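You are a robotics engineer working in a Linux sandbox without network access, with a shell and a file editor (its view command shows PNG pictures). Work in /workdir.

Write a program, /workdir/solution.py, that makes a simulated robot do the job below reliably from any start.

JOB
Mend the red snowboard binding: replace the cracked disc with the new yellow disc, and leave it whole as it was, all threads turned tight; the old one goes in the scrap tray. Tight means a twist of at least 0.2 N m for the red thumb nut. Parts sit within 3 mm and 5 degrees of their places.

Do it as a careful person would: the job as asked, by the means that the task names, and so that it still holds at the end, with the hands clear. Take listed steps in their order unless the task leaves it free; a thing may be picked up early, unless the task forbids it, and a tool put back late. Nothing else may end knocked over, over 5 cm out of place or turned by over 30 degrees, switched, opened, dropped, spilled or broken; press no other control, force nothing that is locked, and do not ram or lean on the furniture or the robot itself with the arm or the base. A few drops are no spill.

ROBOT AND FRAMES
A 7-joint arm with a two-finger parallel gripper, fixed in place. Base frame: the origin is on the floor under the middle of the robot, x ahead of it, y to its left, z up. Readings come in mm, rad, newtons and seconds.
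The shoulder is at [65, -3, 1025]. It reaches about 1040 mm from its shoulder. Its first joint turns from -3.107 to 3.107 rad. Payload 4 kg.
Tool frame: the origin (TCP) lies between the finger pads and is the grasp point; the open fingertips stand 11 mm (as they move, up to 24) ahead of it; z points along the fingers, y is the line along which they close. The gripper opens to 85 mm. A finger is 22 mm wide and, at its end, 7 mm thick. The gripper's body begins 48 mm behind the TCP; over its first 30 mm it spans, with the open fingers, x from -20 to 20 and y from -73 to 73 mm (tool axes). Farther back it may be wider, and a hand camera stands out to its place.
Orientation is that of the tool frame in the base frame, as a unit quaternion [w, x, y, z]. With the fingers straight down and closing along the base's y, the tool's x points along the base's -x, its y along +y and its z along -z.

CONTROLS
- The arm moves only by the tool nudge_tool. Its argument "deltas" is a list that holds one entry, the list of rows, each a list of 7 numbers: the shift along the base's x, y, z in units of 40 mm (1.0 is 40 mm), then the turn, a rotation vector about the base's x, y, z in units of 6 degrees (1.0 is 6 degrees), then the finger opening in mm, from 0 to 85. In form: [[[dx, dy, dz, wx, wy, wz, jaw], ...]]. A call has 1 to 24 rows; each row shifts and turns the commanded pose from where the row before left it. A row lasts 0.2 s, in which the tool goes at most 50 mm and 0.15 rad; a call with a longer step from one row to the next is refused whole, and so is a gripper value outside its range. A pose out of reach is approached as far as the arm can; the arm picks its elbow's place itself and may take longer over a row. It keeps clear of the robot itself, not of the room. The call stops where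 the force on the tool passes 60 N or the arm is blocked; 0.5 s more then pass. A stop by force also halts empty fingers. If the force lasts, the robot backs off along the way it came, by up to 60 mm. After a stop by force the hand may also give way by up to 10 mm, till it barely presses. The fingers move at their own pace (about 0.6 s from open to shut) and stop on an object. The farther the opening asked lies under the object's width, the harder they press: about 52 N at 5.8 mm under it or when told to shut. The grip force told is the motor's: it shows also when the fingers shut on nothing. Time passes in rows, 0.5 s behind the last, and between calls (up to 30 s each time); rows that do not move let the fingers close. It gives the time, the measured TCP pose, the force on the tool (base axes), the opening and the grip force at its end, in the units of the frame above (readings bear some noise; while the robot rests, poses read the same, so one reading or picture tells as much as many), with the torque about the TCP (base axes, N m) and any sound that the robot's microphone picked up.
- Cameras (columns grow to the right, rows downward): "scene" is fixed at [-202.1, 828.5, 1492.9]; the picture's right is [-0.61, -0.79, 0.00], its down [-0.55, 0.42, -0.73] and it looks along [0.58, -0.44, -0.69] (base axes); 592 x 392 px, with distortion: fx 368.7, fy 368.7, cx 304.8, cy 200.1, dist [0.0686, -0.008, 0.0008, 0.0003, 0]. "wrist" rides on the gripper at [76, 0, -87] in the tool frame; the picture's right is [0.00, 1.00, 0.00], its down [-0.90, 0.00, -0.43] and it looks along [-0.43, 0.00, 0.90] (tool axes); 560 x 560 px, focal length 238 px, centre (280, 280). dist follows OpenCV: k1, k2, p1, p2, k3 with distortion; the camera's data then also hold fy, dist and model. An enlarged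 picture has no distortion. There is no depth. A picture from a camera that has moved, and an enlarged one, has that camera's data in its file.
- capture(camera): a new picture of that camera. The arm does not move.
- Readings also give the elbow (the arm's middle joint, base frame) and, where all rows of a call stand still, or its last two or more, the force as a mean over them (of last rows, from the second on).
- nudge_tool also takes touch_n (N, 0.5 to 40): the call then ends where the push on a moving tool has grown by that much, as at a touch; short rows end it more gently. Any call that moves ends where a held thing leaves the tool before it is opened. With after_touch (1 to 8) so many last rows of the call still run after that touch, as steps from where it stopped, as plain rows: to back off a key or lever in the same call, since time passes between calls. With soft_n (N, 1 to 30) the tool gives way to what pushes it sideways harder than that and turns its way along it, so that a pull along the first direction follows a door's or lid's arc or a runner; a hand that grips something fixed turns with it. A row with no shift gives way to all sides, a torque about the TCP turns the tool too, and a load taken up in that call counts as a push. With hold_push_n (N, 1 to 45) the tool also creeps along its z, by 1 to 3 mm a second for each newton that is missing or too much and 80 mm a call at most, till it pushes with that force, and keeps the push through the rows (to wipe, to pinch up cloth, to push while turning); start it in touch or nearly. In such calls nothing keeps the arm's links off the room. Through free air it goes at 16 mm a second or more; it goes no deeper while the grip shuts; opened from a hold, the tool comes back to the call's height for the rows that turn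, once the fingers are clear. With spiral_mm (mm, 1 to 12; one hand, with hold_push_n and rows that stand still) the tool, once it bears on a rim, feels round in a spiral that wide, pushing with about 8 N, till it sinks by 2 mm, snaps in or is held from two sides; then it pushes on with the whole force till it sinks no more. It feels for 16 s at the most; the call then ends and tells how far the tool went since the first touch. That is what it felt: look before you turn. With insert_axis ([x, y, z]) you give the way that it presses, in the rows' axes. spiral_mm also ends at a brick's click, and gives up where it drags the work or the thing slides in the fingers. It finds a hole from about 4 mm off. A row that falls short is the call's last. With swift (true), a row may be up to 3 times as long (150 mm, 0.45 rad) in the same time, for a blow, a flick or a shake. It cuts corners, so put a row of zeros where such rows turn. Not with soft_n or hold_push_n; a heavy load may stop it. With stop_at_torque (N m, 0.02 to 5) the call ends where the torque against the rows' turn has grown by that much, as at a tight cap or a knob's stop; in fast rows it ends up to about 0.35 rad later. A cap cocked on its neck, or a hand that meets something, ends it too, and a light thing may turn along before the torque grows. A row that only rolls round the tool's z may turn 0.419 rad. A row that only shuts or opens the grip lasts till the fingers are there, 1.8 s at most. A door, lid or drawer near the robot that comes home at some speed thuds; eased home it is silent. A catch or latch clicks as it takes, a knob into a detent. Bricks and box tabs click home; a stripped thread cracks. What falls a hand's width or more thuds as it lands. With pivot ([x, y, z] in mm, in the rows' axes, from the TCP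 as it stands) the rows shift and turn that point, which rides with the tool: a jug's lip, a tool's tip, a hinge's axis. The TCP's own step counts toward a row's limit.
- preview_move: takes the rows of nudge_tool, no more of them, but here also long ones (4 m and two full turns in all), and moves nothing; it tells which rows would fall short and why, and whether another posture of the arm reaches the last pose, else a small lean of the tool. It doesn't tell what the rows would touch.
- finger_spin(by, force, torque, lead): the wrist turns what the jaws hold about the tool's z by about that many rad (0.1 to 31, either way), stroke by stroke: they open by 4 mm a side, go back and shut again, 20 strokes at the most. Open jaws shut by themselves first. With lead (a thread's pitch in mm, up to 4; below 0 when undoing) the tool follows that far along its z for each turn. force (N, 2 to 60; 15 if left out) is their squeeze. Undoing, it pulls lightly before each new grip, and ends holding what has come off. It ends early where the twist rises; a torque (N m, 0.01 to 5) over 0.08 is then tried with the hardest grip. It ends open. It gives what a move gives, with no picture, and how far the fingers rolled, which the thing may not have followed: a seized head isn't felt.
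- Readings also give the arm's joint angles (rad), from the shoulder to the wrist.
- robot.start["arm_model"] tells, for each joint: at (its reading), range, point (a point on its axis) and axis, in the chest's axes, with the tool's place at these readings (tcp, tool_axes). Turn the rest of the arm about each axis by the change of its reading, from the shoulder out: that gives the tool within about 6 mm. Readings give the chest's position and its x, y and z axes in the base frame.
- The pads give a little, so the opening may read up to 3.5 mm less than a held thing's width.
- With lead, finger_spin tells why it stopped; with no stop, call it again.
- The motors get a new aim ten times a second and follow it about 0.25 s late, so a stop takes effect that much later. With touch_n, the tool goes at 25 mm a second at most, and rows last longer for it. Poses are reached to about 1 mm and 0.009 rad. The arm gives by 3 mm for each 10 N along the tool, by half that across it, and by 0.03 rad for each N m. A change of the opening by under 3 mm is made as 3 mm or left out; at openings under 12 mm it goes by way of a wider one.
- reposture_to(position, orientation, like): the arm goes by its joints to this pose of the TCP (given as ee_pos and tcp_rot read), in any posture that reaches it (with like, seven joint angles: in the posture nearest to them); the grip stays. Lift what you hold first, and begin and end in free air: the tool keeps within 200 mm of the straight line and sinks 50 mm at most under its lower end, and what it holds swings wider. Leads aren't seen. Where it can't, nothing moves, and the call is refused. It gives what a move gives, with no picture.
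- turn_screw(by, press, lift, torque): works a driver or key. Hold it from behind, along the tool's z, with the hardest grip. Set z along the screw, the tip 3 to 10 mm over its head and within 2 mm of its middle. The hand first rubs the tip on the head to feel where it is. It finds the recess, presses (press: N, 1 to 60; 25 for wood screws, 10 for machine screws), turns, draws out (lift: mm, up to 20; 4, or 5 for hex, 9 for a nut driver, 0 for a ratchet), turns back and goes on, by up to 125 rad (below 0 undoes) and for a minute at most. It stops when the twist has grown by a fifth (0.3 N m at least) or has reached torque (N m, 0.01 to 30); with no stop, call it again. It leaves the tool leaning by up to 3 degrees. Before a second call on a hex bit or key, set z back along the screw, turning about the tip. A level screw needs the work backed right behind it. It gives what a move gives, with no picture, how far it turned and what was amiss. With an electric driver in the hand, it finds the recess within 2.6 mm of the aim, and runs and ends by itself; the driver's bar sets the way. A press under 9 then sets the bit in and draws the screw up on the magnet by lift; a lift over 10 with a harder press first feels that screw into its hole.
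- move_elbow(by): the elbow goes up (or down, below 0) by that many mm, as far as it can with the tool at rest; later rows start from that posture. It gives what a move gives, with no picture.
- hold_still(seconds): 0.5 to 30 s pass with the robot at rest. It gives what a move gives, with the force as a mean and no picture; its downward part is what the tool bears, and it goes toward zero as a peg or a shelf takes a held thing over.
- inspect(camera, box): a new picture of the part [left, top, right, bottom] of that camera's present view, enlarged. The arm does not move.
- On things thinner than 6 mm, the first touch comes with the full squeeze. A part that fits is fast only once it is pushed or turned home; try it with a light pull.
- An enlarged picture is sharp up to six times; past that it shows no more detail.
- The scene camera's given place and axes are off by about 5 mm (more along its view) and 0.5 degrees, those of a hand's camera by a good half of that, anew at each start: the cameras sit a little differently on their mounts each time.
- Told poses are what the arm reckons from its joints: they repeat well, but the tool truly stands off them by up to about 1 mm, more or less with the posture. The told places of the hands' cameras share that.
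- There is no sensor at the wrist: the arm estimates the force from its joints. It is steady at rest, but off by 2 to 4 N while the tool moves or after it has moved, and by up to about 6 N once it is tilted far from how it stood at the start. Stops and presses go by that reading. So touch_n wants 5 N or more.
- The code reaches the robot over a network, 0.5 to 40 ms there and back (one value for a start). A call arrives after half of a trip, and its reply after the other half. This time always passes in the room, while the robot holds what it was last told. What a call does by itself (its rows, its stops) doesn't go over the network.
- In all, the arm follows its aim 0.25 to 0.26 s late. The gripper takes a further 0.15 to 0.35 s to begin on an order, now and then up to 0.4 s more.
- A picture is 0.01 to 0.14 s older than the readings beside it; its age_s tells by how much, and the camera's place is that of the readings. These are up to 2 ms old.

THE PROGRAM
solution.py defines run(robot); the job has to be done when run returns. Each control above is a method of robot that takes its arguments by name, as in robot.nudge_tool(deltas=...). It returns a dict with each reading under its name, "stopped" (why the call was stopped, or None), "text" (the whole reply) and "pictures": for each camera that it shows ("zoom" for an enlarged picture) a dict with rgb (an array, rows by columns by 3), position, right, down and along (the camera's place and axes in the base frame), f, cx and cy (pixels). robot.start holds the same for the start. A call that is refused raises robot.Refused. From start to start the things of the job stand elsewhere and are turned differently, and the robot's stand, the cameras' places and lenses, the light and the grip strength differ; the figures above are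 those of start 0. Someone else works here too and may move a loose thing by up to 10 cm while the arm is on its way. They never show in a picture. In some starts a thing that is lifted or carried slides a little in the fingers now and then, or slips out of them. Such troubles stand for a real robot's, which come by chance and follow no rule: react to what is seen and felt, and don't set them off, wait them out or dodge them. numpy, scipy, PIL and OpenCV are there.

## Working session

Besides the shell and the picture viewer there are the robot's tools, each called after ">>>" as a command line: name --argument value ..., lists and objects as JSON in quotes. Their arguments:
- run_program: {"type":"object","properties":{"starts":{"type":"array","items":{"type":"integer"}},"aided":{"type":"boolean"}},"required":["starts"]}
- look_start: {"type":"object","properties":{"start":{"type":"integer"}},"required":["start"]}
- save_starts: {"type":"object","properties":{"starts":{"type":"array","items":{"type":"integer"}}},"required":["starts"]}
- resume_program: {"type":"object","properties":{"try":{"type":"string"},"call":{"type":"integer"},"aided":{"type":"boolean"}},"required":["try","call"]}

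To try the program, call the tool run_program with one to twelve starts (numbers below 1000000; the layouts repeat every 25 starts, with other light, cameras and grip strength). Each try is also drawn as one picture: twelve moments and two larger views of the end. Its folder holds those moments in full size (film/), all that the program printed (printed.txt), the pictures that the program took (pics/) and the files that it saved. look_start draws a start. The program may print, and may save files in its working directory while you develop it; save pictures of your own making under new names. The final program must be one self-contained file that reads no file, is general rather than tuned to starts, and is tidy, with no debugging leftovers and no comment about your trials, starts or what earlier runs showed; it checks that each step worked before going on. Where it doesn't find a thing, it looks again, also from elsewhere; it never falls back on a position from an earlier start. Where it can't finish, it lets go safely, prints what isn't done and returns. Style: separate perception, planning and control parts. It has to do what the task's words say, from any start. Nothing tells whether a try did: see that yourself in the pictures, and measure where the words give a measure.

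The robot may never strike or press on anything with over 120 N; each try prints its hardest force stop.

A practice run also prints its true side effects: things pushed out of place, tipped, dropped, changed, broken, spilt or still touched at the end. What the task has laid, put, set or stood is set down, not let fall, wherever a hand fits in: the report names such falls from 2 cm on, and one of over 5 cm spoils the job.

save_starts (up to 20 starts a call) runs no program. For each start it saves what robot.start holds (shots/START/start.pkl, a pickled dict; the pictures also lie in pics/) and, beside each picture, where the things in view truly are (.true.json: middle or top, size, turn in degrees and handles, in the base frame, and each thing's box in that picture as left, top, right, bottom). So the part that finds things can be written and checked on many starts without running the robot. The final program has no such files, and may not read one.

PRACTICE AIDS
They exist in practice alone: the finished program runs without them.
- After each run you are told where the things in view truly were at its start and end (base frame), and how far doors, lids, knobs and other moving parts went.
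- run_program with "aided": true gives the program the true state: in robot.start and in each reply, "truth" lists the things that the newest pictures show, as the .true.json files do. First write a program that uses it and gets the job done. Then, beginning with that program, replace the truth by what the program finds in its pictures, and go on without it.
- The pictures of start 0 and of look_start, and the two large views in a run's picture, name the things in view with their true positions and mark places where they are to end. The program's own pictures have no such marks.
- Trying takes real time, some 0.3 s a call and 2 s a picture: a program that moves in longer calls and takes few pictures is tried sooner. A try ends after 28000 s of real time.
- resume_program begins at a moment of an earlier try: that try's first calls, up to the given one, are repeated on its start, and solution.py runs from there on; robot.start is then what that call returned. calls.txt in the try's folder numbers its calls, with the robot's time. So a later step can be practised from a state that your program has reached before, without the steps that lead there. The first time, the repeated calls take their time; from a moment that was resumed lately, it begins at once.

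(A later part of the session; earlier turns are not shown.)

```bash
cd /workdir; cat src/d_vision.py src/e_eyes.py
```

```text
# ================================================================ perception: pictures and model fits

HUES = {RED: 3, YELLOW: 4, BEIGE: 5, PALE: 6}


def hue_scores(rgb):
    """How red, yellow, beige and pale each pixel is, from 0 to 1."""
    r, g, b = np.moveaxis(rgb, -1, 0)
    red = (r - g - np.abs(g - b)) / (r + 25)
    yellow = (g - b - 0.6 * np.abs(r - g)) / (np.maximum(r, g) + 25)
    beige = np.minimum(yellow * 2.2, (0.42 - yellow) * 4)
    light = np.maximum(np.maximum(r, g), b)
    pale = np.minimum((np.minimum(np.minimum(r, g), b) / (light + 1) - 0.74) / 0.1, (light - 100) / 40)
    return np.clip(np.dstack([red / 0.45, (yellow - 0.1) / 0.25, beige / 0.35, pale]), 0, 1)


class View:
    """A picture with its pinhole camera; `tool` and `jaw` tell where the hand stood in it."""

    def __init__(self, picture, pose, balance=(1, 1, 1), tool=None, jaw=None):
        self.pose, self.tool, self.jaw = pose, tool, jaw
        self.f = float(picture["f"])
        self.centre = np.array([picture["cx"], picture["cy"]], float) - 0.5
        rgb = np.asarray(picture["rgb"])[..., :3]
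        if picture.get("dist") is not None:
            lens = np.array([[self.f, 0, self.centre[0]], [0, picture.get("fy", self.f), self.centre[1]], [0, 0, 1]])
            plain = lens.copy()
            plain[1, 1] = self.f
            rgb = cv2.undistort(rgb, lens, np.array(picture["dist"], float), None, plain)
        rgb = cv2.GaussianBlur(rgb.astype(np.float32), (0, 0), 0.6) * np.float32(balance)
        self.image = np.dstack([rgb, hue_scores(rgb)]).astype(np.float32)
        self.size = np.array(rgb.shape[1::-1])

    def hue(self, material):
        return self.image[..., HUES[material]]

    def pixels(self, local):
        """Pixels of points given in the camera's frame."""
        return local[..., :2] / np.maximum(local[..., 2:], 1e-3) * self.f + self.centre

    def project(self, points):
        return self.pixels(apply(inv(self.pose), points))

    def rays(self, pixels):
        flat = (np.asarray(pixels, float) - self.centre) / self.f
        return np.concatenate([flat, np.ones(flat.shape[:-1] + (1,))], -1)

    def on_level(self, pixels, z):
        """Where the pixels' rays meet the level z."""
        rays = self.rays(pixels) @ self.pose[:3, :3].T
        return self.pose[:3, 3] + rays * (z - self.pose[2, 3]) / np.minimum(rays[..., 2:], -1e-3)

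    def scale(self, point):
        """Pixels per mm at that point."""
        return self.f / max(apply(inv(self.pose), point)[2], 20)

    def holds(self, pixels, margin=0):
        return np.all((pixels >= margin) & (pixels <= self.size - 1 - margin), axis=-1)

    def sample(self, pixels):
        """Colour and hue scores at an array (n, m, 2) of pixel places."""
        where = np.asarray(pixels, np.float32)
        return np.dstack([cv2.remap(part, where, None, cv2.INTER_LINEAR, borderMode=cv2.BORDER_REPLICATE)
                          for part in (self.image[..., :3], self.image[..., 3:])])

    def hand(self):
        return [] if self.tool is None else [(hand_mesh(round(self.jaw), 1), self.tool)]


class Cover:
    """Tells which surface of a set of placed meshes a camera's rays meet first."""

    def __init__(self, view, bodies):
        corners, materials = [np.zeros((0, 3, 3))], [np.zeros(0, int)]
        for mesh, pose in bodies:
            triangles = apply(inv(view.pose) @ pose, mesh.points)[mesh.faces]
            facing = np.linalg.det(triangles) < -1e-6
            corners.append(triangles[facing])
            materials.append(mesh.materials[facing])
        corners = np.concatenate(corners)
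        self.view = view
        self.materials = np.append(np.concatenate(materials), OPEN_AIR)
        self.walls = np.cross(corners, np.roll(corners, -1, axis=1)).astype(np.float32)
        self.volumes = np.linalg.det(corners).astype(np.float32)

    def first(self, pixels):
        """Depth and material of the nearest surface at each pixel."""
        rays = self.view.rays(pixels).astype(np.float32)
        a, b, c = (rays @ self.walls[:, k].T for k in range(3))
        depth = np.full((len(rays), len(self.materials)), 1e6, np.float32)
        depth[:, -1] = 1e5
        row, face = np.nonzero((a <= 0) & (b <= 0) & (c <= 0))
        depth[row, face] = self.volumes[face] / np.minimum(a[row, face] + b[row, face] + c[row, face], -1e-6)
        nearest = depth.argmin(1)
        return depth[np.arange(len(rays)), nearest], self.materials[nearest]

    def chart(self, grid):
        """The material seen at each point of a grid of pixels."""
        parts = np.array_split(grid.reshape(-1, 2), grid.size // 8000 + 1)
        return np.concatenate([self.first(part)[1] for part in parts]).reshape(grid.shape[:2])


class Outline:
    """Points on the visible contours of one placed mesh, and the picture's edges next to them."""

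    def __init__(self, view, mesh, pose, cover, spacing=4.0):
        local = apply(inv(view.pose) @ pose, mesh.points)
        facing = np.linalg.det(local[mesh.faces]) < 0
        pair = facing[mesh.edge_faces]
        chosen = (pair[:, 0] != pair[:, 1]) & (local[mesh.edges, 2].min(1) > 15)
        edges = mesh.edges[chosen]
        faces = np.where(pair[chosen, 0], mesh.edge_faces[chosen, 0], mesh.edge_faces[chosen, 1])
        flat = view.pixels(local)
        along = flat[edges[:, 1]] - flat[edges[:, 0]]
        normals = unit(along[:, ::-1] * (1, -1))
        inward = flat[mesh.faces[faces]].mean(1) - flat[edges[:, 0]]
        normals *= np.where((normals * inward).sum(1) > 0, -1, 1)[:, None]
        ends = np.concatenate([[0], np.cumsum(np.minimum(np.linalg.norm(along, axis=1), 600))])
        marks = np.arange(spacing / 2, ends[-1], max(spacing, ends[-1] / 900))
        which = np.searchsorted(ends, marks) - 1
        share = ((marks - ends[which]) / np.diff(ends)[which])[:, None]
        seen = local[edges[which, 0]] * (1 - share) + local[edges[which, 1]] * share
        pixels, normals = view.pixels(seen), normals[which]
        outside = cover.first(pixels + 2.5 * normals)
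        keep = (view.holds(pixels, 4) & (cover.first(pixels)[0] > seen[:, 2] - 0.7)
                & (outside[1] != HAND) & (outside[1] != mesh.materials[faces[which]])
                & ((outside[0] > seen[:, 2] - 8) | (outside[1] == OPEN_AIR)))
        self.view, self.ends, self.share = view, edges[which][keep], share[keep]
        self.points = mesh.points[self.ends[:, 0]] * (1 - self.share) + mesh.points[self.ends[:, 1]] * self.share
        self.pixels, self.normals = pixels[keep], normals[keep]
        self.inside, self.outside = mesh.materials[faces[which]][keep], outside[1][keep]
        self.hued = np.isin(self.inside, list(HUES)) | np.isin(self.outside, list(HUES))
        self.hued &= ~np.isin(self.inside, (SLOT, METAL)) & (self.outside != METAL)
        self.found = np.zeros(len(self.points), bool)
        self.targets = self.pixels

    def search(self, reach):
        """Find each point's edge within `reach` pixels: by hue where a side has one, else by contrast."""
        if not len(self.points):
            return self
        step = 0.5 if reach <= 8 else 1.0
        gap = 2
        offsets = np.arange(-round(reach / step) - 3 * gap, round(reach / step) + 3 * gap + 1) * step
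        line = self.pixels[:, None] + self.normals[:, None] * offsets[:, None]
        across = self.normals[:, None, ::-1] * (1, -1)
        profile = sum(self.view.sample(line + k * across) for k in (-1.2, 0, 1.2)) / 3
        contrast = np.linalg.norm(profile[:, gap:-3 * gap, :3] - profile[:, 3 * gap:-gap, :3], axis=2)
        drop = profile[:, :-4 * gap] - profile[:, 4 * gap:]
        offsets = offsets[2 * gap:-2 * gap]
        strength = contrast / (25 + 0.3 * profile[:, 2 * gap:-2 * gap, :3].max(2))
        for side, sign in ((self.outside, -1), (self.inside, 1)):
            for material, channel in HUES.items():
                rows = self.hued & (side == material)
                strength[rows] = sign * drop[rows, :, channel]
        rows = np.arange(len(strength))
        best = (strength * np.exp(-0.5 * (offsets / reach) ** 2)).argmax(1)
        near = np.abs(offsets - offsets[best, None]) <= 1.6
        peak = np.where(near, contrast, 0).argmax(1)
        inner = np.clip(peak, 1, len(offsets) - 2)
        before, top, after = (contrast[rows, inner + k] for k in (-1, 0, 1))
        fraction = np.clip(0.5 * (after - before) / np.maximum(2 * top - before - after, 1e-3), -1, 1)
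        self.targets = self.pixels + self.normals * (offsets[inner] + fraction * step)[:, None]
        self.found = (strength[rows, best] > 0.2) & (peak == inner) & (self.hued | (reach <= 4))
        return self

    def misses(self, in_camera):
        """Pixel distances to the found edges if the mesh has this pose in the camera's frame."""
        return ((self.view.pixels(apply(in_camera, self.points)) - self.targets) * self.normals).sum(1)


def solve(residuals, values, spread, scale, rounds=3):
    """Robust Gauss-Newton; `spread` is how far each unknown is expected to lie from zero."""
    values, prior = np.array(values, float), np.diag(1 / np.square(spread))
    for _ in range(rounds):
        now = residuals(values)
        slopes = np.stack([(residuals(values + 0.01 * axis) - now) / 0.01 for axis in np.eye(len(values))], 1)
        weights = 1 / (1 + (now / scale) ** 2) / max(scale, 1.5) ** 2
        values -= np.linalg.solve(slopes.T @ (slopes * weights[:, None]) + prior,
                                  slopes.T @ (weights * now) + prior @ values)
    return values


def fit(views, mesh, pose, others, spread, reach, pivot=None, camera_spread=None):
    """Move a mesh from `pose` until its outlines lie on the pictures' edges, up to `reach` mm away.

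    `spread` tells how far it may shift and turn in the frame `pivot`; with `camera_spread` the
    views' camera is moved on its mount as well.  Gives the pose, the share of the outline that
    agrees, and the camera's correction.
    """
    pivot = shift(*apply(pose, mesh.middle)) if pivot is None else pivot
    relative, cameras = inv(pivot) @ pose, [view.pose for view in views]
    spread = np.concatenate([spread, camera_spread or []])
    values = np.zeros(len(spread))

    def split(values):
        return pivot @ screw(values[:6]) @ relative, screw(values[6:]) if camera_spread else HOME

    def misses(values):
        pose, mount = split(values)
        return np.concatenate([outline.misses(inv(camera @ mount) @ pose)[outline.found]
                               for outline, camera in zip(outlines, cameras)])

    reaches = [reach * 0.6 ** step for step in range(12) if reach * 0.6 ** step > 1] + [1, 1]
    for reach in reaches:
        outlines, widths = [], []
        for view in views:
            widths.append(max(3.0, reach * view.scale(pivot[:3, 3])))
            cover = Cover(view, [(mesh, pose)] + others + view.hand())
            outlines.append(Outline(view, mesh, pose, cover).search(widths[-1]))
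        if sum(outline.found.sum() for outline in outlines) < 12:
            return pose, 0.0, HOME
        values = solve(misses, values, spread, max(widths) / 4)
        pose, mount = split(values)
        for view, camera in zip(views, cameras):
            view.pose = camera @ mount
    agrees = [(outline.found & (np.abs(outline.misses(inv(view.pose) @ pose)) < width / 2))[outline.hued]
              for outline, view, width in zip(outlines, views, widths)]
    agrees = np.concatenate(agrees)
    return pose, float(agrees.sum() / (len(agrees) + 5)), mount


def pixel_grid(middle, pitch, count):
    steps = np.arange(-count, count + 1) * pitch
    return np.stack(np.meshgrid(middle[0] + steps, middle[1] + steps), -1)


def grown(mask, radius):
    disc = cv2.getStructuringElement(cv2.MORPH_ELLIPSE, (2 * radius + 1,) * 2)
    return cv2.dilate(mask.astype(np.uint8), disc).astype(np.float32)


def unexplained(view, material, others, grid, pitch):
    """On a grid of pixels: the hue that neither known things nor the hand account for, and where one can tell."""
    chart = Cover(view, others + view.hand()).chart(grid)
    known = np.isin(chart, (material, HAND, SUN, DECK if material == PALE else SUN))
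    clear = (1 - grown(known, 1)) * view.holds(grid)
    hue = cv2.GaussianBlur(view.hue(material), (0, 0), max(pitch / 2.5, 0.3))
    return cv2.remap(hue, grid.astype(np.float32), None, cv2.INTER_LINEAR) * clear, clear


def spots(view, mesh, material, others, level, allowed, count=4):
    """Points at about that level where the view shows most of the hue unexplained."""
    pitch = 3
    grid = pixel_grid(view.size / 2, pitch, view.size.max() // (2 * pitch))
    hue = unexplained(view, material, others, grid, pitch)[0]
    points = view.on_level(grid, level)
    hue = np.where(allowed(points) & (hue > 0.45), hue, 0)
    found = []
    for _ in range(count):
        row, column = np.unravel_index(cv2.GaussianBlur(hue, (0, 0), 3).argmax(), hue.shape)
        near = np.linalg.norm(points - points[row, column], axis=2) < mesh.radius
        if hue[near].sum() < 2:
            break
        found.append(np.average(points[near], axis=0, weights=hue[near]))
        hue[near] = 0
    return found


def first_met(view, bodies, point):
    """The point, or a place just over whatever known thing hides it from the camera."""
    depth = Cover(view, bodies).first(view.project([point]))[0][0]
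    local = apply(inv(view.pose), point)
    return apply(view.pose, local * min(1, (depth - 5) / local[2]))


class Matcher:
    """Slides the picture of a mesh over the hue that one view shows round a point."""

    def __init__(self, view, mesh, material, others, point):
        self.view, self.mesh, self.material, self.point = view, mesh, material, point
        self.pitch = max(1.25 * mesh.radius * view.scale(point) / 36, 0.7)
        self.count = int(1.25 * mesh.radius * view.scale(point) / self.pitch) + 4
        self.grid = pixel_grid(view.project(point), self.pitch, 2 * self.count)
        self.hue, self.clear = unexplained(view, material, others, self.grid, self.pitch)

    def best(self, turn):
        """For the mesh turned this way: the best likeness, 0 to 1, and the ray on which its middle then lies."""
        inner = slice(self.count, -self.count)
        pose = shift(*self.point) @ turn @ shift(*-self.mesh.middle)
        chart = Cover(self.view, [(self.mesh, pose)]).chart(self.grid[inner, inner])
        shape = cv2.GaussianBlur((chart == self.material).astype(np.float32), (0, 0), 0.6)
        shared, shown, round_it = (cv2.matchTemplate(image, template, cv2.TM_CCORR) for image, template in (
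            (self.hue, shape), (self.clear, shape), (self.hue, grown(chart != OPEN_AIR, 4))))
        likeness = 2 * shared / (0.75 * shown + 0.25 * shape.sum() + round_it + 3)
        row, column = np.unravel_index(likeness.argmax(), likeness.shape)
        ray = self.view.pose[:3, :3] @ self.view.rays(self.grid[row + self.count, column + self.count])
        return float(likeness[row, column]), unit(ray)


def guesses(views, mesh, material, others, point, turns, level=None):
    """Poses near a point for each of the turns, the likeliest first; `level` is the height of the mesh's middle."""
    matchers = [Matcher(view, mesh, material, others, point) for view in views]
    found = []
    for turn in turns:
        scores, rays = zip(*(matcher.best(turn) for matcher in matchers))
        across = [np.eye(3) - np.outer(ray, ray) for ray in rays]
        upright = np.diag([0, 0, 1e-3 if level is None else 1e3])
        middle = np.linalg.solve(sum(across) + upright, sum(plane @ view.pose[:3, 3] for plane, view in zip(across, views))
                                 + upright @ (0, 0, point[2] if level is None else level))
        found.append((float(np.mean(scores)), shift(*middle) @ turn @ shift(*-mesh.middle)))
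    return sorted(found, key=lambda guess: -guess[0])
ON_LEVEL = [8, 8, 0.3, 0.3, 0.3, 8]
UPRIGHT = [10, 10, 10, 0.3, 0.3, 15]
ANYHOW = [10, 10, 10, 15, 15, 15]
IN_FINGERS = [6, 0.7, 6, 2, 8, 2]
CERTAIN, SURE, SURE_OF_TRAY, SURE_IN_HAND = 0.82, 0.7, 0.62, 0.55     # shares of an outline that must agree


def recognise(views, mesh, material, others, point, turns, spread, level=None, tries=4):
    """The best pose of a mesh near a point, starting from the given turns, and how well it agrees."""
    fits = [fit(views, mesh, pose, others, spread, mesh.radius / 8 + 2)[:2]
            for _, pose in guesses(views, mesh, material, others, point, turns, level)[:tries]]
    return max(fits, key=lambda found: found[1])


def recognise_anyhow(views, mesh, material, others, point):
    """Like `recognise`, for a thing that may have fallen over in any way."""
    turns = all_turns()
    for keep, step in ((24, 12), (16, 8), (10, 5)):
        best = [shift(*-pose[:3, 3]) @ pose for _, pose in guesses(views, mesh, material, others, point, turns)]
        best = distinct(best, keep, 2 * step)
        turns = best + [spin(step * axis) @ turn for turn in best for axis in np.vstack([np.eye(3), -np.eye(3)])]
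    best = [shift(*-pose[:3, 3]) @ pose for _, pose in guesses(views, mesh, material, others, point, turns)]
    return recognise(views, mesh, material, others, point, distinct(best, 8, 15), ANYHOW, tries=8)


def distinct(turns, count, angle):
    """The first so many turns that differ from each other by more than an angle."""
    kept = []
    for turn in turns:
        if len(kept) < count and all(apart(turn, other)[1] > angle for other in kept):
            kept.append(turn)
    return kept


def find_binding(view, mesh, level, allowed):
    """The pose of the whole binding standing at about that level, or None."""
    found = [guesses([view], mesh, RED, [], point, yaws(360), level + mesh.middle[2])[0]
             for point in spots(view, mesh, RED, [], level + mesh.middle[2], allowed)]
    likeness, pose = max(found, key=lambda guess: guess[0], default=(0, None))
    return fit([view], mesh, pose, [], [20, 20, 10, 0.05, 0.05, 10], 15)[0] if likeness > 0.55 else None


def find_in_hand(view, mesh, pose, others):
    """The pose of a held mesh that may have slid and swung from `pose`, and how well it agrees."""
    best = (pose, 0.0)
    for swing in (0, 7, -7, 15, -15):
        for slide in (0, 7, 14, 21, 28):
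            start = shift(0, 0, -slide) @ view.tool @ rot_y(swing) @ inv(view.tool) @ pose
            found = fit([view], mesh, start, others, IN_FINGERS, 5, pivot=view.tool)[:2]
            best = max(best, found, key=lambda found: found[1])
            if best[1] > SURE:
                return best
    return best


def grey_balance(views, bodies):
    """Gains for red, green and blue that make the grey surfaces look grey."""
    colours = []
    for view in views:
        grid = pixel_grid(view.size / 2, 6, 45)
        colours.append(view.sample(grid)[Cover(view, bodies + view.hand()).chart(grid) == GREY, :3])
    grey = np.median(np.vstack(colours), axis=0)
    return grey.mean() / grey


def camera_pose(picture):
    pose = shift(*picture["position"])
    pose[:3, :3] = np.transpose([picture["right"], picture["down"], picture["along"]])
    return pose


class Eyes:
    """Takes pictures and knows where they were taken from."""

    def __init__(self, arm):
        self.arm, self.lens = arm, arm.robot.start["pictures"]["wrist"]
        self.mount = inv(arm.tool) @ camera_pose(self.lens)
        self.balance = np.ones(3)

    def scene(self):
        picture = self.arm.robot.capture(camera="scene")["pictures"]["scene"]
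        return View(picture, inv(self.arm.frame) @ camera_pose(picture))

    def wrist(self, points=None, spare=12):
        """The hand camera's whole view, or an enlargement of the points with some mm to spare."""
        self.arm.rest(1)
        camera = self.arm.tool @ self.mount
        if points is None:
            reply = self.arm.robot.capture(camera="wrist")
        else:
            reply = self.arm.robot.inspect(camera="wrist", box=self.box(apply(inv(camera), points), spare))
        picture = reply["pictures"]["wrist" if points is None else "zoom"]
        return View(picture, camera, self.balance, self.arm.tool, self.arm.width)

    def box(self, local, spare):
        """A square of the view round points given in the camera's frame."""
        size = min(np.shape(self.lens["rgb"])[:2])
        scale = self.lens["f"] / np.maximum(local[:, 2:], 30)
        pixels = local[:, :2] * scale + (self.lens["cx"], self.lens["cy"])
        low, high = np.clip((pixels - spare * scale).min(0), 0, size), np.clip((pixels + spare * scale).max(0), 0, size)
        side = int(np.clip((high - low).max(), size / 6, size - 2))
        corner = np.clip((low + high - side) / 2, 0, size - side).astype(int).tolist()
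        return corner + [corner[0] + side, corner[1] + side]
```

```bash
cd /workdir; cat src/f_plan.py src/g_arm.py
```

```text
# ================================================================ planning

UPPER_ARM, FOREARM, WRIST_TO_TCP = 420.7, 314.5, 309.5
LONGEST_SPAN, EASY_SPAN, WIDEST_TWIST, STEEPEST_LEAN = 726.0, 705.0, 160.0, 70.0
STAND_OFF = 45.0
CARD_FOOT, CARD_LEAN = 180.0, 0.55
BOARD_SIDE, TABLE_SIDE = 97.0, 160.0    # how far from the middle line things may be set down
CLEARINGS = ([(x, y, 0) for x, y in ((0, 135), (0, -160), (-15, -120), (-15, -200), (65, -160), (60, 110))]
             + [(x, y, TABLE) for x, y in ((132, 20), (-132, 20), (132, -160), (-80, 345), (20, 360), (110, 335))])
Transfer = namedtuple("Transfer", "grip goal cost")


def lean_and_facing(pose):
    """Splits a tool's orientation into a lean away from straight down and a heading."""
    lean = unit((pose[1, 2], -pose[0, 2], 0)) * tilt_of(pose @ DOWNWARD)
    return lean, heading((spin(-lean) @ pose)[:3, 0])


class Reach:
    """What the arm can do from its post, a point on its first joint's axis level with the shoulder."""

    def __init__(self, post):
        self.post = post

    def outward(self, point):
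        return heading(np.subtract(point, self.post))

    def twist(self, tool):
        """How far the camera is turned from pointing away from the robot."""
        return wrap(lean_and_facing(tool)[1] - self.outward(apply(tool, (0, 0, -WRIST_TO_TCP))))

    def strain(self, tool):
        """0 for an easy pose, more for an awkward one, infinite for one out of reach."""
        wrist = apply(tool, (0, 0, -WRIST_TO_TCP)) - self.post
        span = length(wrist)
        if (not 280 < span < LONGEST_SPAN or length(wrist[:2]) < 170 or tilt_of(tool @ DOWNWARD) > STEEPEST_LEAN
                or abs(self.twist(tool)) > WIDEST_TWIST + 2):
            return np.inf
        slope = np.arcsin(wrist[2] / span) - np.arccos((span ** 2 + FOREARM ** 2 - UPPER_ARM ** 2) / (2 * span * FOREARM))
        forearm = np.append(unit(wrist[:2]) * np.cos(slope), np.sin(slope))
        bend = np.degrees(np.arccos(np.clip(forearm @ tool[:3, 2], -1, 1)))
        return max(span - EASY_SPAN, 12 - bend, 0) / 4 + abs(self.twist(tool)) / 60 if bend < 111 else np.inf

    def route(self, start, goal, step):
        """Poses from start to goal, turning the way round that the last joint allows."""
        (lean, facing), (goal_lean, goal_facing) = lean_and_facing(start), lean_and_facing(goal)
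        turn = wrap(goal_facing - facing)
        if abs(turn) > 10:
            turn += 360 * round((self.twist(goal) - self.twist(start) - turn) / 360)
        offset = goal[:3, 3] - start[:3, 3]
        count = int(max(length(offset) / step, (abs(turn) + length(goal_lean - lean)) / 8)) + 1
        return [shift(*start[:3, 3] + t * offset) @ spin(lean + t * (goal_lean - lean))
                @ hand_pose((0, 0, 0), facing + t * turn) for t in np.arange(1, count + 1) / count]

    def elbow_sag(self, tool, elbow):
        """How far the elbow lies under the highest place it could have."""
        axis = unit(apply(tool, (0, 0, -WRIST_TO_TCP)) - self.post)
        spoke = elbow - self.post - axis * (axis @ (elbow - self.post))
        return length(spoke) * length(axis[:2]) - spoke[2]

    def viewpoints(self, mount, point, distance, angles):
        """Tool poses in reach that look at a point; an angle is the camera's turn off outward and its pitch."""
        for side, pitch in angles:
            tool = hand_pose((0, 0, 0), self.outward(point) + side, pitch + tilt_of(mount))
            tool = shift(*point - apply(tool @ mount, (0, 0, distance))) @ tool
            if self.strain(tool) < np.inf:
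                yield tool


class Room:
    """The space that a set of placed meshes leaves free."""

    CELL, CELLS = 4.0, 500

    def __init__(self, bodies):
        self.points = np.vstack([apply(pose, mesh.cloud) for mesh, pose in bodies])
        self.skyline = lru_cache(self.skyline)

    @cached_property
    def tree(self):
        return cKDTree(self.points)

    @cached_property
    def heights(self):
        heights = np.full((self.CELLS, self.CELLS), TABLE, np.float32)
        np.maximum.at(heights, self.cells(self.points), self.points[:, 2])
        return heights

    def cells(self, points):
        return tuple(np.clip(points[:, :2] / self.CELL + self.CELLS / 2, 0, self.CELLS - 1).astype(int).T)

    def skyline(self, margin):
        """For each cell, the height of the highest thing within the margin."""
        return cv2.dilate(self.heights, np.ones((2 * int(margin / self.CELL) + 1,) * 2, np.uint8))

    def admits(self, points, gap):
        return points[:, 2].min() > TABLE + gap and self.misses(points, gap)

    def misses(self, points, gap):
        low = points[points[:, 2] < self.skyline(gap + self.CELL)[self.cells(points)] + gap]
        return np.isinf(self.tree.query(low, distance_upper_bound=gap)[0]).all()

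    def safe_height(self, poses, points, margin, headroom):
        """How high these poses' origins must lie for points that ride on them to pass over everything."""
        heights = self.skyline(margin)
        needed = [-np.inf]
        for pose in poses:
            placed = apply(pose, points)
            lift = (heights[self.cells(placed)] + headroom - placed[:, 2]).max()
            if lift > 0:
                needed.append(pose[2, 3] + lift)
        return max(needed)


class Planner:
    """Chooses grips and ways."""

    def __init__(self, bench, reach):
        self.bench, self.reach, self.wrist = bench, reach, wrist_mesh().cloud[::6]
        self.last_room = None, None

    def room(self, without):
        """The free space as it is now, but for one part."""
        bodies = self.bench.bodies(without)
        key = [(id(mesh), pose.tobytes()) for mesh, pose in bodies]
        if key != self.last_room[0]:
            self.last_room = key, Room(bodies)
        return self.last_room[1]

    def hand(self, jaw):
        return np.vstack([hand_mesh(round(jaw)).cloud, self.wrist])

    def way(self, start, goal, jaws, load=None, hold=None):
        """Corners of a way over everything, as low as is safe, while the opening goes from one of `jaws` to the other.

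        `load` is a part held with the tool at `hold`.
        """
        room = self.room(load)
        hand = np.vstack([self.hand(jaw)[::5] for jaw in {*jaws, sum(jaws) / 2}])
        riders = [(hand, 9, 9), (apply(inv(hold), load.mesh.cloud), 9, load.slack)] if load else [(hand, 14, 14)]
        across, along, _ = goal[:3, 3] - start[:3, 3]
        bends = [[shift(across, 0, 0) @ start], [shift(0, along, 0) @ start]] if load and min(abs(across), abs(along)) > 40 else []
        ways = []
        for bend in [[]] + bends:
            corners = [start, *bend, goal]
            poses = [start] + [pose for leg in zip(corners, corners[1:]) for pose in self.reach.route(*leg, 10)]
            height = max(room.safe_height(poses, *rider) for rider in riders)
            over = [raised(corner, max(height - corner[2, 3], 0)) for corner in corners]
            ways.append((max(height, 0) + 8 * len(bend), over if height > start[2, 3] else over[1:]))
        corners = min(ways, key=lambda way: way[0])[1]
        return corners + [goal] * bool(corners[-1][2, 3] > goal[2, 3])

    def viewpoint(self, mount, point, distance, angles, load=None):
        """The first pose in reach that looks at a point and keeps clear of things and of the card behind them."""
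        room, hand = self.room(load), self.hand(85)[::5]
        for farther in (0, 40, 80):
            for tool in self.reach.viewpoints(mount, point, distance + farther, angles):
                x, _, z = apply(tool, hand).T
                if room.safe_height([tool], hand, 20, 20) == -np.inf and np.all(x < CARD_FOOT + CARD_LEAN * (z - TABLE)):
                    return tool
        return None

    def strain(self, tool, lift):
        strain = self.reach.strain(tool)
        if strain < np.inf:
            strain = max(strain, self.reach.strain(raised(tool, lift)), self.reach.strain(backed(tool, STAND_OFF)))
        return strain

    def has_room(self, room, tool, grip):
        """Whether the open hand can come to this pose and shut there."""
        return (room.admits(apply(tool, self.hand(grip.width)), 1.1)
                and all(room.admits(apply(backed(tool, back), self.hand(grip.opening)), 1.5) for back in (0, 20, STAND_OFF)))

    def suits(self, room, part, pose, grip):
        return self.strain(pose @ grip.pose, part.entry + 10) < np.inf and self.has_room(room, pose @ grip.pose, grip)

    def can_carry(self, room, part, pose, goal, grip):
        """Whether a part held in this grip can be carried from a pose to a goal and let go there."""
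        return self.has_room(room, goal @ grip.pose, grip) and all(self.reach.strain(corner) < np.inf for corner in self.way(
            raised(pose @ grip.pose, 12), raised(goal @ grip.pose, 12), (grip.width,) * 2, part, grip.pose))

    def transfer(self, part, pose, goals, grips, held=False):
        """The easiest of the grips with which a part can be brought from a pose to one of the goals, or None."""
        room, best, lift = self.room(part), Transfer(None, None, np.inf), part.entry + 10
        firsts = [grip.cost + (0 if held else self.strain(pose @ grip.pose, lift)) for grip in grips]
        ways = [length(apply(goal - pose, part.mesh.middle)) / 50 for goal in goals]
        for first, grip in ranked(firsts, grips):
            if first + min(ways, default=np.inf) < best.cost - 1 and (held or self.has_room(room, pose @ grip.pose, grip)):
                costs = [first + way + self.strain(goal @ grip.pose, lift) for way, goal in zip(ways, goals)]
                for cost, goal in ranked(costs, goals):
                    if cost < best.cost and self.can_carry(room, part, pose, goal, grip):
                        best = Transfer(grip, goal, cost)
        return best if best.grip else None

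    def places(self, part, pose):
        """Free places for a part, with the side down that is down in this pose."""
        room, places = self.room(part), []
        for turn in yaws(360, 30):
            points = apply(turn @ pose, part.mesh.cloud[::3])
            foot = np.append((points.min(0) + points.max(0))[:2] / 2, apply(pose, part.mesh.points)[:, 2].min())
            for clearing in CLEARINGS:
                placed = points + clearing - foot
                if (np.abs(placed[:, 0]).max() < (TABLE_SIDE if clearing[2] else BOARD_SIDE)
                        and room.admits(placed + (0, 0, 11), 8)):
                    places.append(shift(*clearing - foot) @ turn @ pose)
        return places

    def stands(self, part):
        """Free places for a part that is upright; the highback stands only at the board's edge."""
        return [part.park] * (part.park is not None) + self.places(part, HOME) * (part is not self.bench.highback)

    def fitting(self, part, grips):
        """The grips in which the hand meets the part with nothing but its pads."""
        itself = Room([(part.mesh, HOME)])
        return [grip for grip in grips
                if all(itself.misses(apply(backed(grip.pose, back), self.hand(jaw)), 1.5)
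                       for back, jaw in ((0, grip.width + 8), (0, grip.opening), (15, grip.opening), (30, grip.opening)))]

    def stopover(self, part, goals):
        """For a part that lies awkwardly: a transfer that stands it up, or else one that lays it more handily."""
        room, grips = self.room(part), part.grips + self.fitting(part, part.spare_grips)
        stands = self.stands(part) + [part.home] * (part is self.bench.highback)
        stands = [pose for pose in stands if self.transfer(part, pose, goals, part.grips)]
        transfer = self.transfer(part, part.pose, stands, grips)
        if transfer is None:
            righting = [grip for grip in grips if any(self.suits(room, part, pose, grip) for pose in stands)]
            places = self.places(part, part.pose)
            handy = [pose for pose in places if any(self.suits(room, part, pose, grip) for grip in righting)]
            transfer = self.transfer(part, part.pose, handy, grips) or self.transfer(part, part.pose, places, grips)
        return transfer
# ================================================================ control: the arm

class Arm:
    """Moves the tool and keeps the latest readings, all in the frame `self.frame`."""

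    GIVE = np.array([0.15, 0.15, 0.3])      # mm per newton, in the tool's axes

    def __init__(self, robot):
        self.robot, self.frame, self.reply = robot, HOME, robot.start
        self.reach = Reach(np.add(self.reply["chest position"], (60, 0, 0)))
        self.aim, self.jaw, self.sounds = self.tool, 85.0, []

    @property
    def tool(self):
        pose = shift(*self.reply["ee_pos"])
        pose[:3, :3] = Rotation.from_quat(np.roll(self.reply["tcp_rot"], -1)).as_matrix()
        return inv(self.frame) @ pose

    @property
    def force(self):
        return self.frame[:3, :3].T @ self.reply["wrist_force"]

    @property
    def width(self):
        return float(self.reply["grip_width"])

    def reframe(self, frame):
        """Go over to a frame given in the present one."""
        self.frame, self.aim = self.frame @ frame, inv(frame) @ self.aim
        self.reach.post = apply(inv(frame), self.reach.post)

    def note(self, reply):
        """Take in a reply; returns why the call ended early, or None."""
        self.reply = reply
        self.sounds += [line for line in reply["text"].splitlines() if line.startswith("heard")]
        if reply["stopped"]:
            self.aim = self.tool
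            if "left the tool" in reply["stopped"]:
                raise Slipped
        return reply["stopped"]

    def heard(self, sound):
        return any(sound in line for line in self.sounds)

    def send(self, poses, **options):
        """Run through the poses; returns why that ended early, or None."""
        for first in range(0, len(poses), 24):
            rows = []
            for pose in poses[first:first + 24]:
                offset, turn = pose[:3, 3] - self.aim[:3, 3], rotvec(pose @ inv(self.aim))
                rows.append([*self.frame[:3, :3] @ offset / 40, *self.frame[:3, :3] @ turn / 6, self.jaw])
                self.aim = pose
            stopped = self.note(self.robot.nudge_tool(deltas=[np.array(rows).tolist()], **options))
            if stopped:
                return stopped
        return None

    def move(self, goal, step=20.0, **options):
        return self.send(self.reach.route(self.aim, goal, step), **options)

    def rest(self, rows=2, **options):
        return self.send([self.aim] * rows, **options)

    def set_jaw(self, opening):
        self.jaw = float(opening)
        self.rest(1)

    def travel(self, corners, step):
        """Go through free air by way of these poses."""
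        poses = []
        for start, corner in zip([self.aim] + corners, corners):
            poses += self.reach.route(start, corner, step) + [corner]
        if self.send(poses):
            self.move(raised(self.aim, 20))
            raise Trouble("something is in the arm's way")
        sag = self.reach.elbow_sag(self.tool, apply(inv(self.frame), self.reply["elbow"]))
        if sag > 30:
            self.note(self.robot.move_elbow(by=float(sag - 5)))
        if not within(self.tool, self.aim, 3, 2):
            self.settle(corners[-1])

    def settle(self, goal):
        """Come to a pose nearby in free air as exactly as the arm can."""
        self.move(goal)
        for _ in range(3):
            self.rest(1)
            if within(self.tool, goal, 0.45, 0.3):
                break
            error = inv(goal) @ self.tool
            self.aim = goal @ screw(np.append(error[:3, 3], rotvec(error)) * (1 if apart(self.tool, goal)[0] > 2 else 0.75))
            self.move(goal)

    def feel(self, goal, force=7):
        """Go slowly toward a pose till something is touched; returns how far short of it the tool is."""
        self.move(goal, 4, touch_n=force)
        return apart(self.tool, goal)[0]

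    def ease(self):
        """Give way till the tool no longer presses or pulls."""
        for _ in range(4):
            if length(self.force) < 6:
                break
            self.move(self.aim @ shift(*self.GIVE * (self.force @ self.aim[:3, :3])))
        self.aim = self.tool

    def press(self, most=50):
        """Push down ever harder till something snaps home; returns whether it did."""
        for wanted in (22, 32, 42, most, most, most):
            if self.heard("snap") or self.force[2] > most - 3:
                break
            if self.move(raised(self.aim, -max(wanted - self.force[2], 3) * 0.3), 3):
                break
        self.ease()
        return self.heard("snap")

    def is_held_down(self):
        """Try with a light pull whether what the fingers hold is fast."""
        start, height = self.aim, self.tool[2, 3]
        self.move(raised(start, 5))
        if self.tool[2, 3] > height + 2.5:
            return False
        self.move(start)
        return True

    def roll_to(self, twist, rise=0.0, **options):
        """Roll the upright tool about its own axis to that twist, rising by `rise` first."""
        start, turn = raised(self.aim, rise), twist - self.reach.twist(self.aim)
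        count = int(abs(turn) / 22) + 1
        return self.send([start] + [start @ rot_z(-turn * k / count) for k in range(1, count + 1)], **options)

    def tighten(self, torque):
        """Turn what lies between the fingers clockwise to that torque; returns whether it was reached."""
        for _ in range(4):
            self.note(self.robot.finger_spin(by=15, force=30, torque=torque, lead=PITCH))
            self.aim, self.jaw = self.tool, self.width
            if "torque asked for" in self.reply["text"]:
                return True
        return False
```

```bash
cd /workdir; sed -n 1,400p src/h_job.py
```

```text
# ================================================================ control: looking, holding and carrying

BENCH_LEVEL = 770.0     # a first guess; the pictures and a touch tell the true height
LOOKOUTS = [(60, 380), (130, 170), (0, 0), (130, -180), (-110, -180), (-110, 170), (100, 560), (0, -400)]
STRAIGHT_ON = [(0, -5), (0, -20), (0, 10), (0, 20), (0, 30)]
FROM_ASIDE = np.array([(55, -20), (55, 12), (40, 15), (25, 20), (15, 25), (10, 30)])


def on_table(points):
    return (points[..., 0] > -200) & (points[..., 0] < 340) & (points[..., 1] > -500) & (points[..., 1] < 650)


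class Worker:
    """Finds parts, takes them, carries them and sets them down, and deals with what goes wrong in that."""

    def __init__(self, robot):
        self.arm, self.bench = Arm(robot), Bench()
        self.reach, self.eyes = self.arm.reach, Eyes(self.arm)
        self.planner = Planner(self.bench, self.reach)
        self.load = self.grip = self.hold = self.source = None

    # ---------------------------------------------------------------- moving

    def go(self, goal, jaw=None):
        """Take the tool to a pose, over whatever lies between; an empty hand opens to `jaw` on the way."""
        if jaw is not None and not self.load:
            self.arm.jaw = jaw
        jaws = self.arm.width, self.arm.width if self.load else self.arm.jaw
        corners = self.planner.way(self.arm.aim, goal, jaws, self.load, self.hold)
        self.arm.travel(corners, 25 if self.load else 36)
        self.follow()

    def follow(self):
        """Check that the load is still in the fingers, and note where that puts it."""
        if self.load:
            self.load.pose = self.arm.tool @ inv(self.hold)
            if self.arm.width < max(self.grip.width - 12, 2.5):
                raise Slipped

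    def face(self, point, distance, angles=STRAIGHT_ON):
        """Aim the hand camera at a point, if the arm can."""
        tool = self.planner.viewpoint(self.eyes.mount, np.array(point, float), distance, angles, self.load)
        if tool is not None:
            self.go(tool, 85)
        return tool is not None

    # ---------------------------------------------------------------- the first look

    def survey(self):
        """Find the binding, make it the frame of all that follows, and calibrate the hand camera on it."""
        whole = joined([(part.mesh, part.pose) for part in self.bench.binding])
        self.arm.reframe(self.spot_binding(whole))
        self.arm.travel([raised(self.arm.aim, max(260 - self.arm.aim[2, 3], 0))], 36)
        side, views = np.sign(self.reach.twist(self.arm.aim)) or 1, []
        for turn, distance, pitch in ((100 * side, 280, -5), (0, 240, -20), (-100 * side, 260, -5)):
            if not self.face((0, 0, 40), distance, [(turn, pitch), (turn, -5), (0.7 * turn, 5)]):
                raise Trouble("the binding is out of reach")
            views.append(self.eyes.wrist(whole.points, 12 if views else 50))
            if len(views) == 1:
                self.reframe(recognise(views, whole, RED, [], whole.middle, [rot_z(yaw) for yaw in (-8, 0, 8)],
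                                       [30, 30, 30, 0.05, 0.05, 9])[0], views)
        self.calibrate(whole, views, 0, 20)
        self.calibrate(whole, views, self.touch_board(), 0.01)
        self.eyes.balance = grey_balance(views, [(whole, HOME)])

    def spot_binding(self, whole):
        """The binding's rough pose, from the scene camera or else from a sweep of the hand camera."""
        def in_reach(points):
            return np.linalg.norm(points[..., :2] - self.reach.post[:2], axis=-1) < 900

        pose = find_binding(self.eyes.scene(), whole, BENCH_LEVEL, in_reach)
        first = self.reach.outward(self.arm.tool[:3, 3])
        for swing in (0, 25, 50, 25, 0, -25, -50):
            if pose is not None:
                return pose
            point = apply(shift(*self.reach.post[:2]) @ rot_z(first + swing), (560, 0, BENCH_LEVEL))
            self.arm.travel(list(self.reach.viewpoints(self.eyes.mount, point, 450, [(0, 10), (0, 20)]))[:1], 36)
            pose = find_binding(self.eyes.wrist(), whole, BENCH_LEVEL, in_reach)
        raise Trouble("the red binding is nowhere to be seen")

    def reframe(self, frame, views):
        self.arm.reframe(frame)
        for view in views:
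            view.pose, view.tool = inv(frame) @ view.pose, inv(frame) @ view.tool

    def calibrate(self, whole, views, level, doubt):
        pose, agreement, correction = fit(views, whole, shift(0, 0, level), [], [20, 20, doubt, 0.05, 0.05, 5], 10,
                                          pivot=shift(0, 0, level), camera_spread=[3, 3, 8, 0.5, 0.5, 0.5])
        if agreement < SURE:
            raise Trouble("the red binding does not look as it should")
        self.eyes.mount = self.eyes.mount @ correction
        self.reframe(shift(*pose[:3, 3]) @ rot_z(heading(pose[:3, 0])), views)

    def touch_board(self):
        """The height of the board's top, felt with the shut fingers beside the binding."""
        tool = hand_pose((0, -120, tip_reach(0)), lean_and_facing(self.arm.aim)[1])
        self.go(raised(tool, 40), 0)
        for _ in range(3):
            self.arm.feel(raised(tool, -22))
            level = self.arm.tool[2, 3] - tool[2, 3]
            if level < 20:
                break
        self.arm.move(raised(self.arm.tool, 30))
        return level

    # ---------------------------------------------------------------- finding parts

    def confirm(self, part, spread=ON_LEVEL, sure=SURE):
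        """Look from here whether a part lies about where it was; if so, note its exact pose."""
        view, others = self.eyes.wrist(apply(part.pose, part.mesh.points), 20), self.bench.bodies(part)
        pose, agreement, _ = fit([view], part.mesh, part.pose, others, spread, min(part.mesh.radius / 3, 9))
        if agreement > sure:
            part.note(pose, part.pose)
        return agreement > sure

    def look_at(self, part, spread=ON_LEVEL):
        return self.face(part.middle, 170 + part.mesh.radius) and self.confirm(part, spread)

    def locate(self, part):
        """Look at a part where it should be, and search for it if it is not there."""
        if not self.look_at(part):
            self.search(part)

    def sweep(self, part):
        """Look over the table, first where a part was last; yields the spots that have its colour."""
        last, tried = np.array(LOOKOUTS[0]) if part.pose is None else part.middle[:2], []
        part.pose, part.fast = None, False
        for place in [None] * bool(self.load) + [last] + sorted(LOOKOUTS, key=lambda place: length(last - place)):
            if place is None or self.face((*place, 0), 360):
                view, others = self.eyes.wrist(), self.bench.bodies()
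                for point in spots(view, part.mesh, part.material, others, -10, on_table):
                    point = first_met(view, others, point)
                    if all(length(point - other) > 15 for other in tried):
                        tried.append(point)
                        yield point

    def find_tray(self):
        tray = self.bench.tray
        for point in self.sweep(tray):
            view = self.eyes.wrist([point], 1.5 * tray.mesh.radius)
            pose, agreement = recognise([view], tray.mesh, PALE, self.bench.bodies(), point, yaws(180),
                                        ON_LEVEL, TABLE + tray.mesh.middle[2])
            if agreement > SURE_OF_TRAY and on_table(pose[:3, 3]):
                tray.pose = pose
                return
        raise Trouble("the scrap tray is nowhere to be found")

    def search(self, part):
        """Find a part anew."""
        last = HOME if part.pose is None else part.pose
        if not any(self.examine(part, point) for point in self.sweep(part)):
            raise Trouble(f"the {part.name} is nowhere to be found")
        part.note(part.pose, last)

    def examine(self, part, point):
        """Look at a spot from two sides and see whether the part lies there."""
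        views = []
        for side in (-1, 1) if self.reach.twist(self.arm.aim) < 0 else (1, -1):
            if self.face(point, 190 + part.mesh.radius, FROM_ASIDE * (side, 1)):
                views.append(self.eyes.wrist([point], 1.3 * part.mesh.radius + 20))
        if not views:
            return False
        evidence = views, part.mesh, part.material, self.bench.bodies(), point
        pose, agreement = recognise(*evidence, yaws(360), UPRIGHT)
        if agreement < CERTAIN:
            fallen, better = recognise_anyhow(*evidence)
            if better > agreement + 0.04:
                pose, agreement = fallen, better
        part.pose = pose if agreement > SURE else None
        return agreement > SURE

    def sight_load(self):
        """See how the load sits in the fingers now; returns whether it was seen there."""
        part, error = self.load, HOME
        if part.sighting and within(part.sighting[0], self.hold, 15, 12):
            error = part.sighting[1]
        view = self.eyes.wrist(apply(part.pose, part.mesh.points))
        self.follow()
        pose, agreement = find_in_hand(view, part.mesh, part.pose @ error, self.bench.bodies(part))
        if agreement > SURE_IN_HAND:
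            self.hold = error @ inv(pose) @ view.tool
            self.follow()
        return agreement > SURE_IN_HAND

    def learn_sighting(self):
        """While the load still sits in its place, see how far a fit from this side is off."""
        part = self.load
        view = self.eyes.wrist(apply(part.pose, part.mesh.points))
        pose, agreement = find_in_hand(view, part.mesh, part.pose, self.bench.bodies(part))
        if agreement > SURE_IN_HAND:
            part.sighting = self.hold, inv(part.pose) @ pose

    # ---------------------------------------------------------------- taking and setting down

    def take(self, part, transfer):
        """Shut the fingers on a part; False if it is not where the transfer was planned for."""
        grip, planned = transfer.grip, part.pose
        self.go(backed(part.pose @ grip.pose, STAND_OFF), grip.opening)
        if not part.fast:
            if not self.confirm(part):
                self.search(part)
            if not within(part.pose, planned, 8, 8, grip.pose[:3, 3]):
                return False
            self.go(backed(part.pose @ grip.pose, STAND_OFF), grip.opening)
        tool = part.pose @ grip.pose
        self.arm.settle(backed(tool, 35))
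        if self.arm.feel(tool, 9) < 3 or self.arm.feel(tool, 12) < 3:
            self.arm.set_jaw(0)
            self.arm.rest()
            if abs(self.arm.width - grip.width) < 4 and self.arm.width > 2.5:
                self.load, self.grip, self.hold, self.source = part, grip, inv(part.pose) @ self.arm.tool, part.pose
                return True
        self.let_go(grip.opening)
        self.search(part)
        return False

    def let_go(self, opening):
        self.load = None
        self.arm.ease()
        self.arm.set_jaw(opening)
        self.arm.move(backed(self.arm.aim, STAND_OFF), 15)

    def hover(self, goal, height):
        """Hold the load exactly over a goal, however it may have slid on the way."""
        self.go(raised(goal, height + self.load.slack - 3) @ self.hold)
        for _ in range(4):
            self.sight_load()
            if within(self.load.pose, raised(goal, height), 0.6, 0.5, self.load.mesh.middle):
                break
            if self.arm.feel(raised(goal, height) @ self.hold, 10) < 3:
                self.arm.settle(raised(goal, height) @ self.hold)
            self.follow()

    def set_down(self, goal):
        """Lower the load till it stands and let go; returns whether it stays so."""
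        part = self.load
        self.go(raised(goal, part.slack + 3) @ self.hold)
        self.sight_load()
        self.arm.feel(raised(goal, 8) @ self.hold, 10)
        for _ in range(3):
            self.arm.feel(raised(goal, -6) @ self.hold, 6)
            self.follow()
            if part.height_over(goal) < 4:
                part.pose = goal
                break
        self.let_go(self.grip.opening)
        if not self.confirm(part):
            self.locate(part)
        return within(part.pose, goal, 12, 12, part.mesh.middle)

    def lower_into(self, goal):
        """Feel the load into what takes it; returns whether it went in."""
        for _ in range(2):
            gap = self.arm.feel(raised(goal, -5) @ self.hold) - 5
            if gap < 3.5:
                break
        if gap > 3.5:
            self.arm.rest(5, hold_push_n=10, spiral_mm=3.5, insert_axis=[0, 0, -1])
            self.arm.ease()
        self.follow()
        return self.load.height_over(goal) < 3.5

    def click_home(self, goal):
        """Press the load into its place; returns whether it clicked."""
        part = self.load
        for yaw in (0, 0, 1.5, -1.5, 0):
            self.hover(about(apply(goal, part.mesh.middle), rot_z(yaw)) @ goal, part.entry + 4)
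            self.arm.sounds.clear()
            if self.lower_into(goal) and self.arm.press():
                part.pose, part.fast = goal, True
                self.let_go(self.grip.opening)
                return True
            self.arm.move(raised(self.arm.tool, part.entry + 6), 5)
        return self.put_aside()

    def carry_on(self, goals):
        """The goal to which the load can be brought most easily as it is held now, or None."""
        transfer = self.planner.transfer(self.load, self.load.pose, goals, [self.grip._replace(pose=self.hold)], held=True)
        return transfer and transfer.goal

    def put_aside(self):
        """Set the load down in a free place, or else where it was taken from."""
        goal = self.carry_on(self.planner.stands(self.load))
        self.set_down(self.source if goal is None else goal)
        return False

    def bring(self, part, goals, finish, free=None):
        """Take a part, `free` it and do `finish` with it at one of the goals; begin anew as often as that fails."""
        for _ in range(8):
            direct = self.planner.transfer(part, part.pose, goals, part.grips)
            transfer = direct or self.planner.stopover(part, goals)
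            if transfer is None:
                self.make_room(part)
                continue
            put = finish if direct else self.click_home if transfer.goal is part.home else self.set_down
            try:
                if (self.take(part, transfer) and (free or self.lift)(part) and put(transfer.goal)
                        and any(transfer.goal is goal for goal in goals)):
                    return
            except Slipped:
                part.pose = self.arm.tool @ inv(self.hold)
                self.let_go(self.grip.opening)
                self.search(part)
        raise Trouble(f"the {part.name} could not be brought to its place")

    def make_room(self, part):
        """Move away the nearest loose part that may be in the hand's way."""
        for other in self.bench.neighbours(part):
            away = [pose for pose in self.planner.stands(other) if other.gap(part.middle, pose) > part.mesh.radius + 75]
            if self.planner.transfer(other, other.pose, away, other.grips):
                self.bring(other, away, self.set_down)
                return
        raise Trouble(f"the {part.name} lies where the hand cannot take it")

    def lift(self, part):
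        """Draw the load straight up out of whatever holds it; returns whether it came."""
        if part.fast:
            self.learn_sighting()
        start, rise, pace = self.arm.aim, 12, 6
        if part.is_over_home():
            rise, pace = max(max(part.entry + 4, 19) - part.height_over(part.home), rise), 3
        self.arm.sounds.clear()
        self.arm.move(raised(start, rise), pace)
        self.follow()
        if self.arm.tool[2, 3] > start[2, 3] + rise - 5 and (self.sight_load() or self.arm.heard("pop") or not part.fast):
            part.fast = False
            return True
        self.arm.ease()
        self.arm.feel(start)
        part.pose = start @ inv(self.hold)
        self.let_go(self.grip.opening)
        self.locate(part)
        return False

    def give_up(self):
        """Set down what is in the fingers and take the hand away."""
        try:
            if self.load:
                self.put_aside()
        except (Trouble, Slipped):
            if self.load:
                self.let_go(self.grip.opening)
        self.arm.move(raised(self.arm.tool, max(220 - self.arm.tool[2, 3], 0)), touch_n=15)


# ================================================================ control: the job

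NUT_TORQUE = 0.35
NUT_GRIP = 26.0     # height of the TCP over the underside of a nut that is turned


class Job(Worker):
    """The steps of the repair."""

    def steps(self):
        bench = self.bench
        clipped = [bench.strap, bench.highback, bench.footbed]
        yield "find the binding", self.survey
        yield "find the scrap tray", self.find_tray
        yield "find the yellow disc", partial(self.search, bench.new_disc)
        for part in clipped:
            yield f"take off the {part.name}", partial(self.bring, part, [part.park], self.set_down)
        yield "note how the baseplate lies", self.note_baseplate
        for nut in bench.nuts:
            yield "take off a thumb nut", partial(self.bring, nut, [nut.park], self.set_down, self.unscrew)
        yield "put the cracked disc in the scrap tray", self.scrap_old_disc
        yield "keep the baseplate in its place", self.straighten_baseplate
        yield "fit the yellow disc", partial(self.bring, bench.new_disc, [HOME, rot_z(180)], self.seat)
        yield "keep the baseplate straight", self.straighten_baseplate
        for nut in bench.nuts:
            homes = [nut.home @ turn for turn in yaws(360, 30)]
            yield "tighten a thumb nut", partial(self.bring, nut, homes, self.screw_on, self.unscrew)
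        yield "see how the baseplate lies", self.measure_baseplate
        for part in reversed(clipped):
            yield f"click the {part.name} home", partial(self.refit, part)
        yield "check the mended binding", self.check

    # ---------------------------------------------------------------- the baseplate, which is loose without the nuts

    def note_baseplate(self):
        """See how far a fit of the baseplate is off while it is still clamped."""
        plate = self.bench.baseplate
        self.locate(plate)
        plate.sighting, plate.pose = (HOME, plate.pose), HOME

    def measure_baseplate(self):
        plate = self.bench.baseplate
        self.locate(plate)
        plate.pose = plate.pose @ inv(plate.sighting[1])

    def straighten_baseplate(self):
        plate = self.bench.baseplate
        for _ in range(3):
            self.measure_baseplate()
            if within(plate.pose, HOME, 1.3, 2):
                return
            plate.fast = True
            self.bring(plate, [HOME], self.slide_to, lambda _: True)

    def slide_to(self, goal):
```

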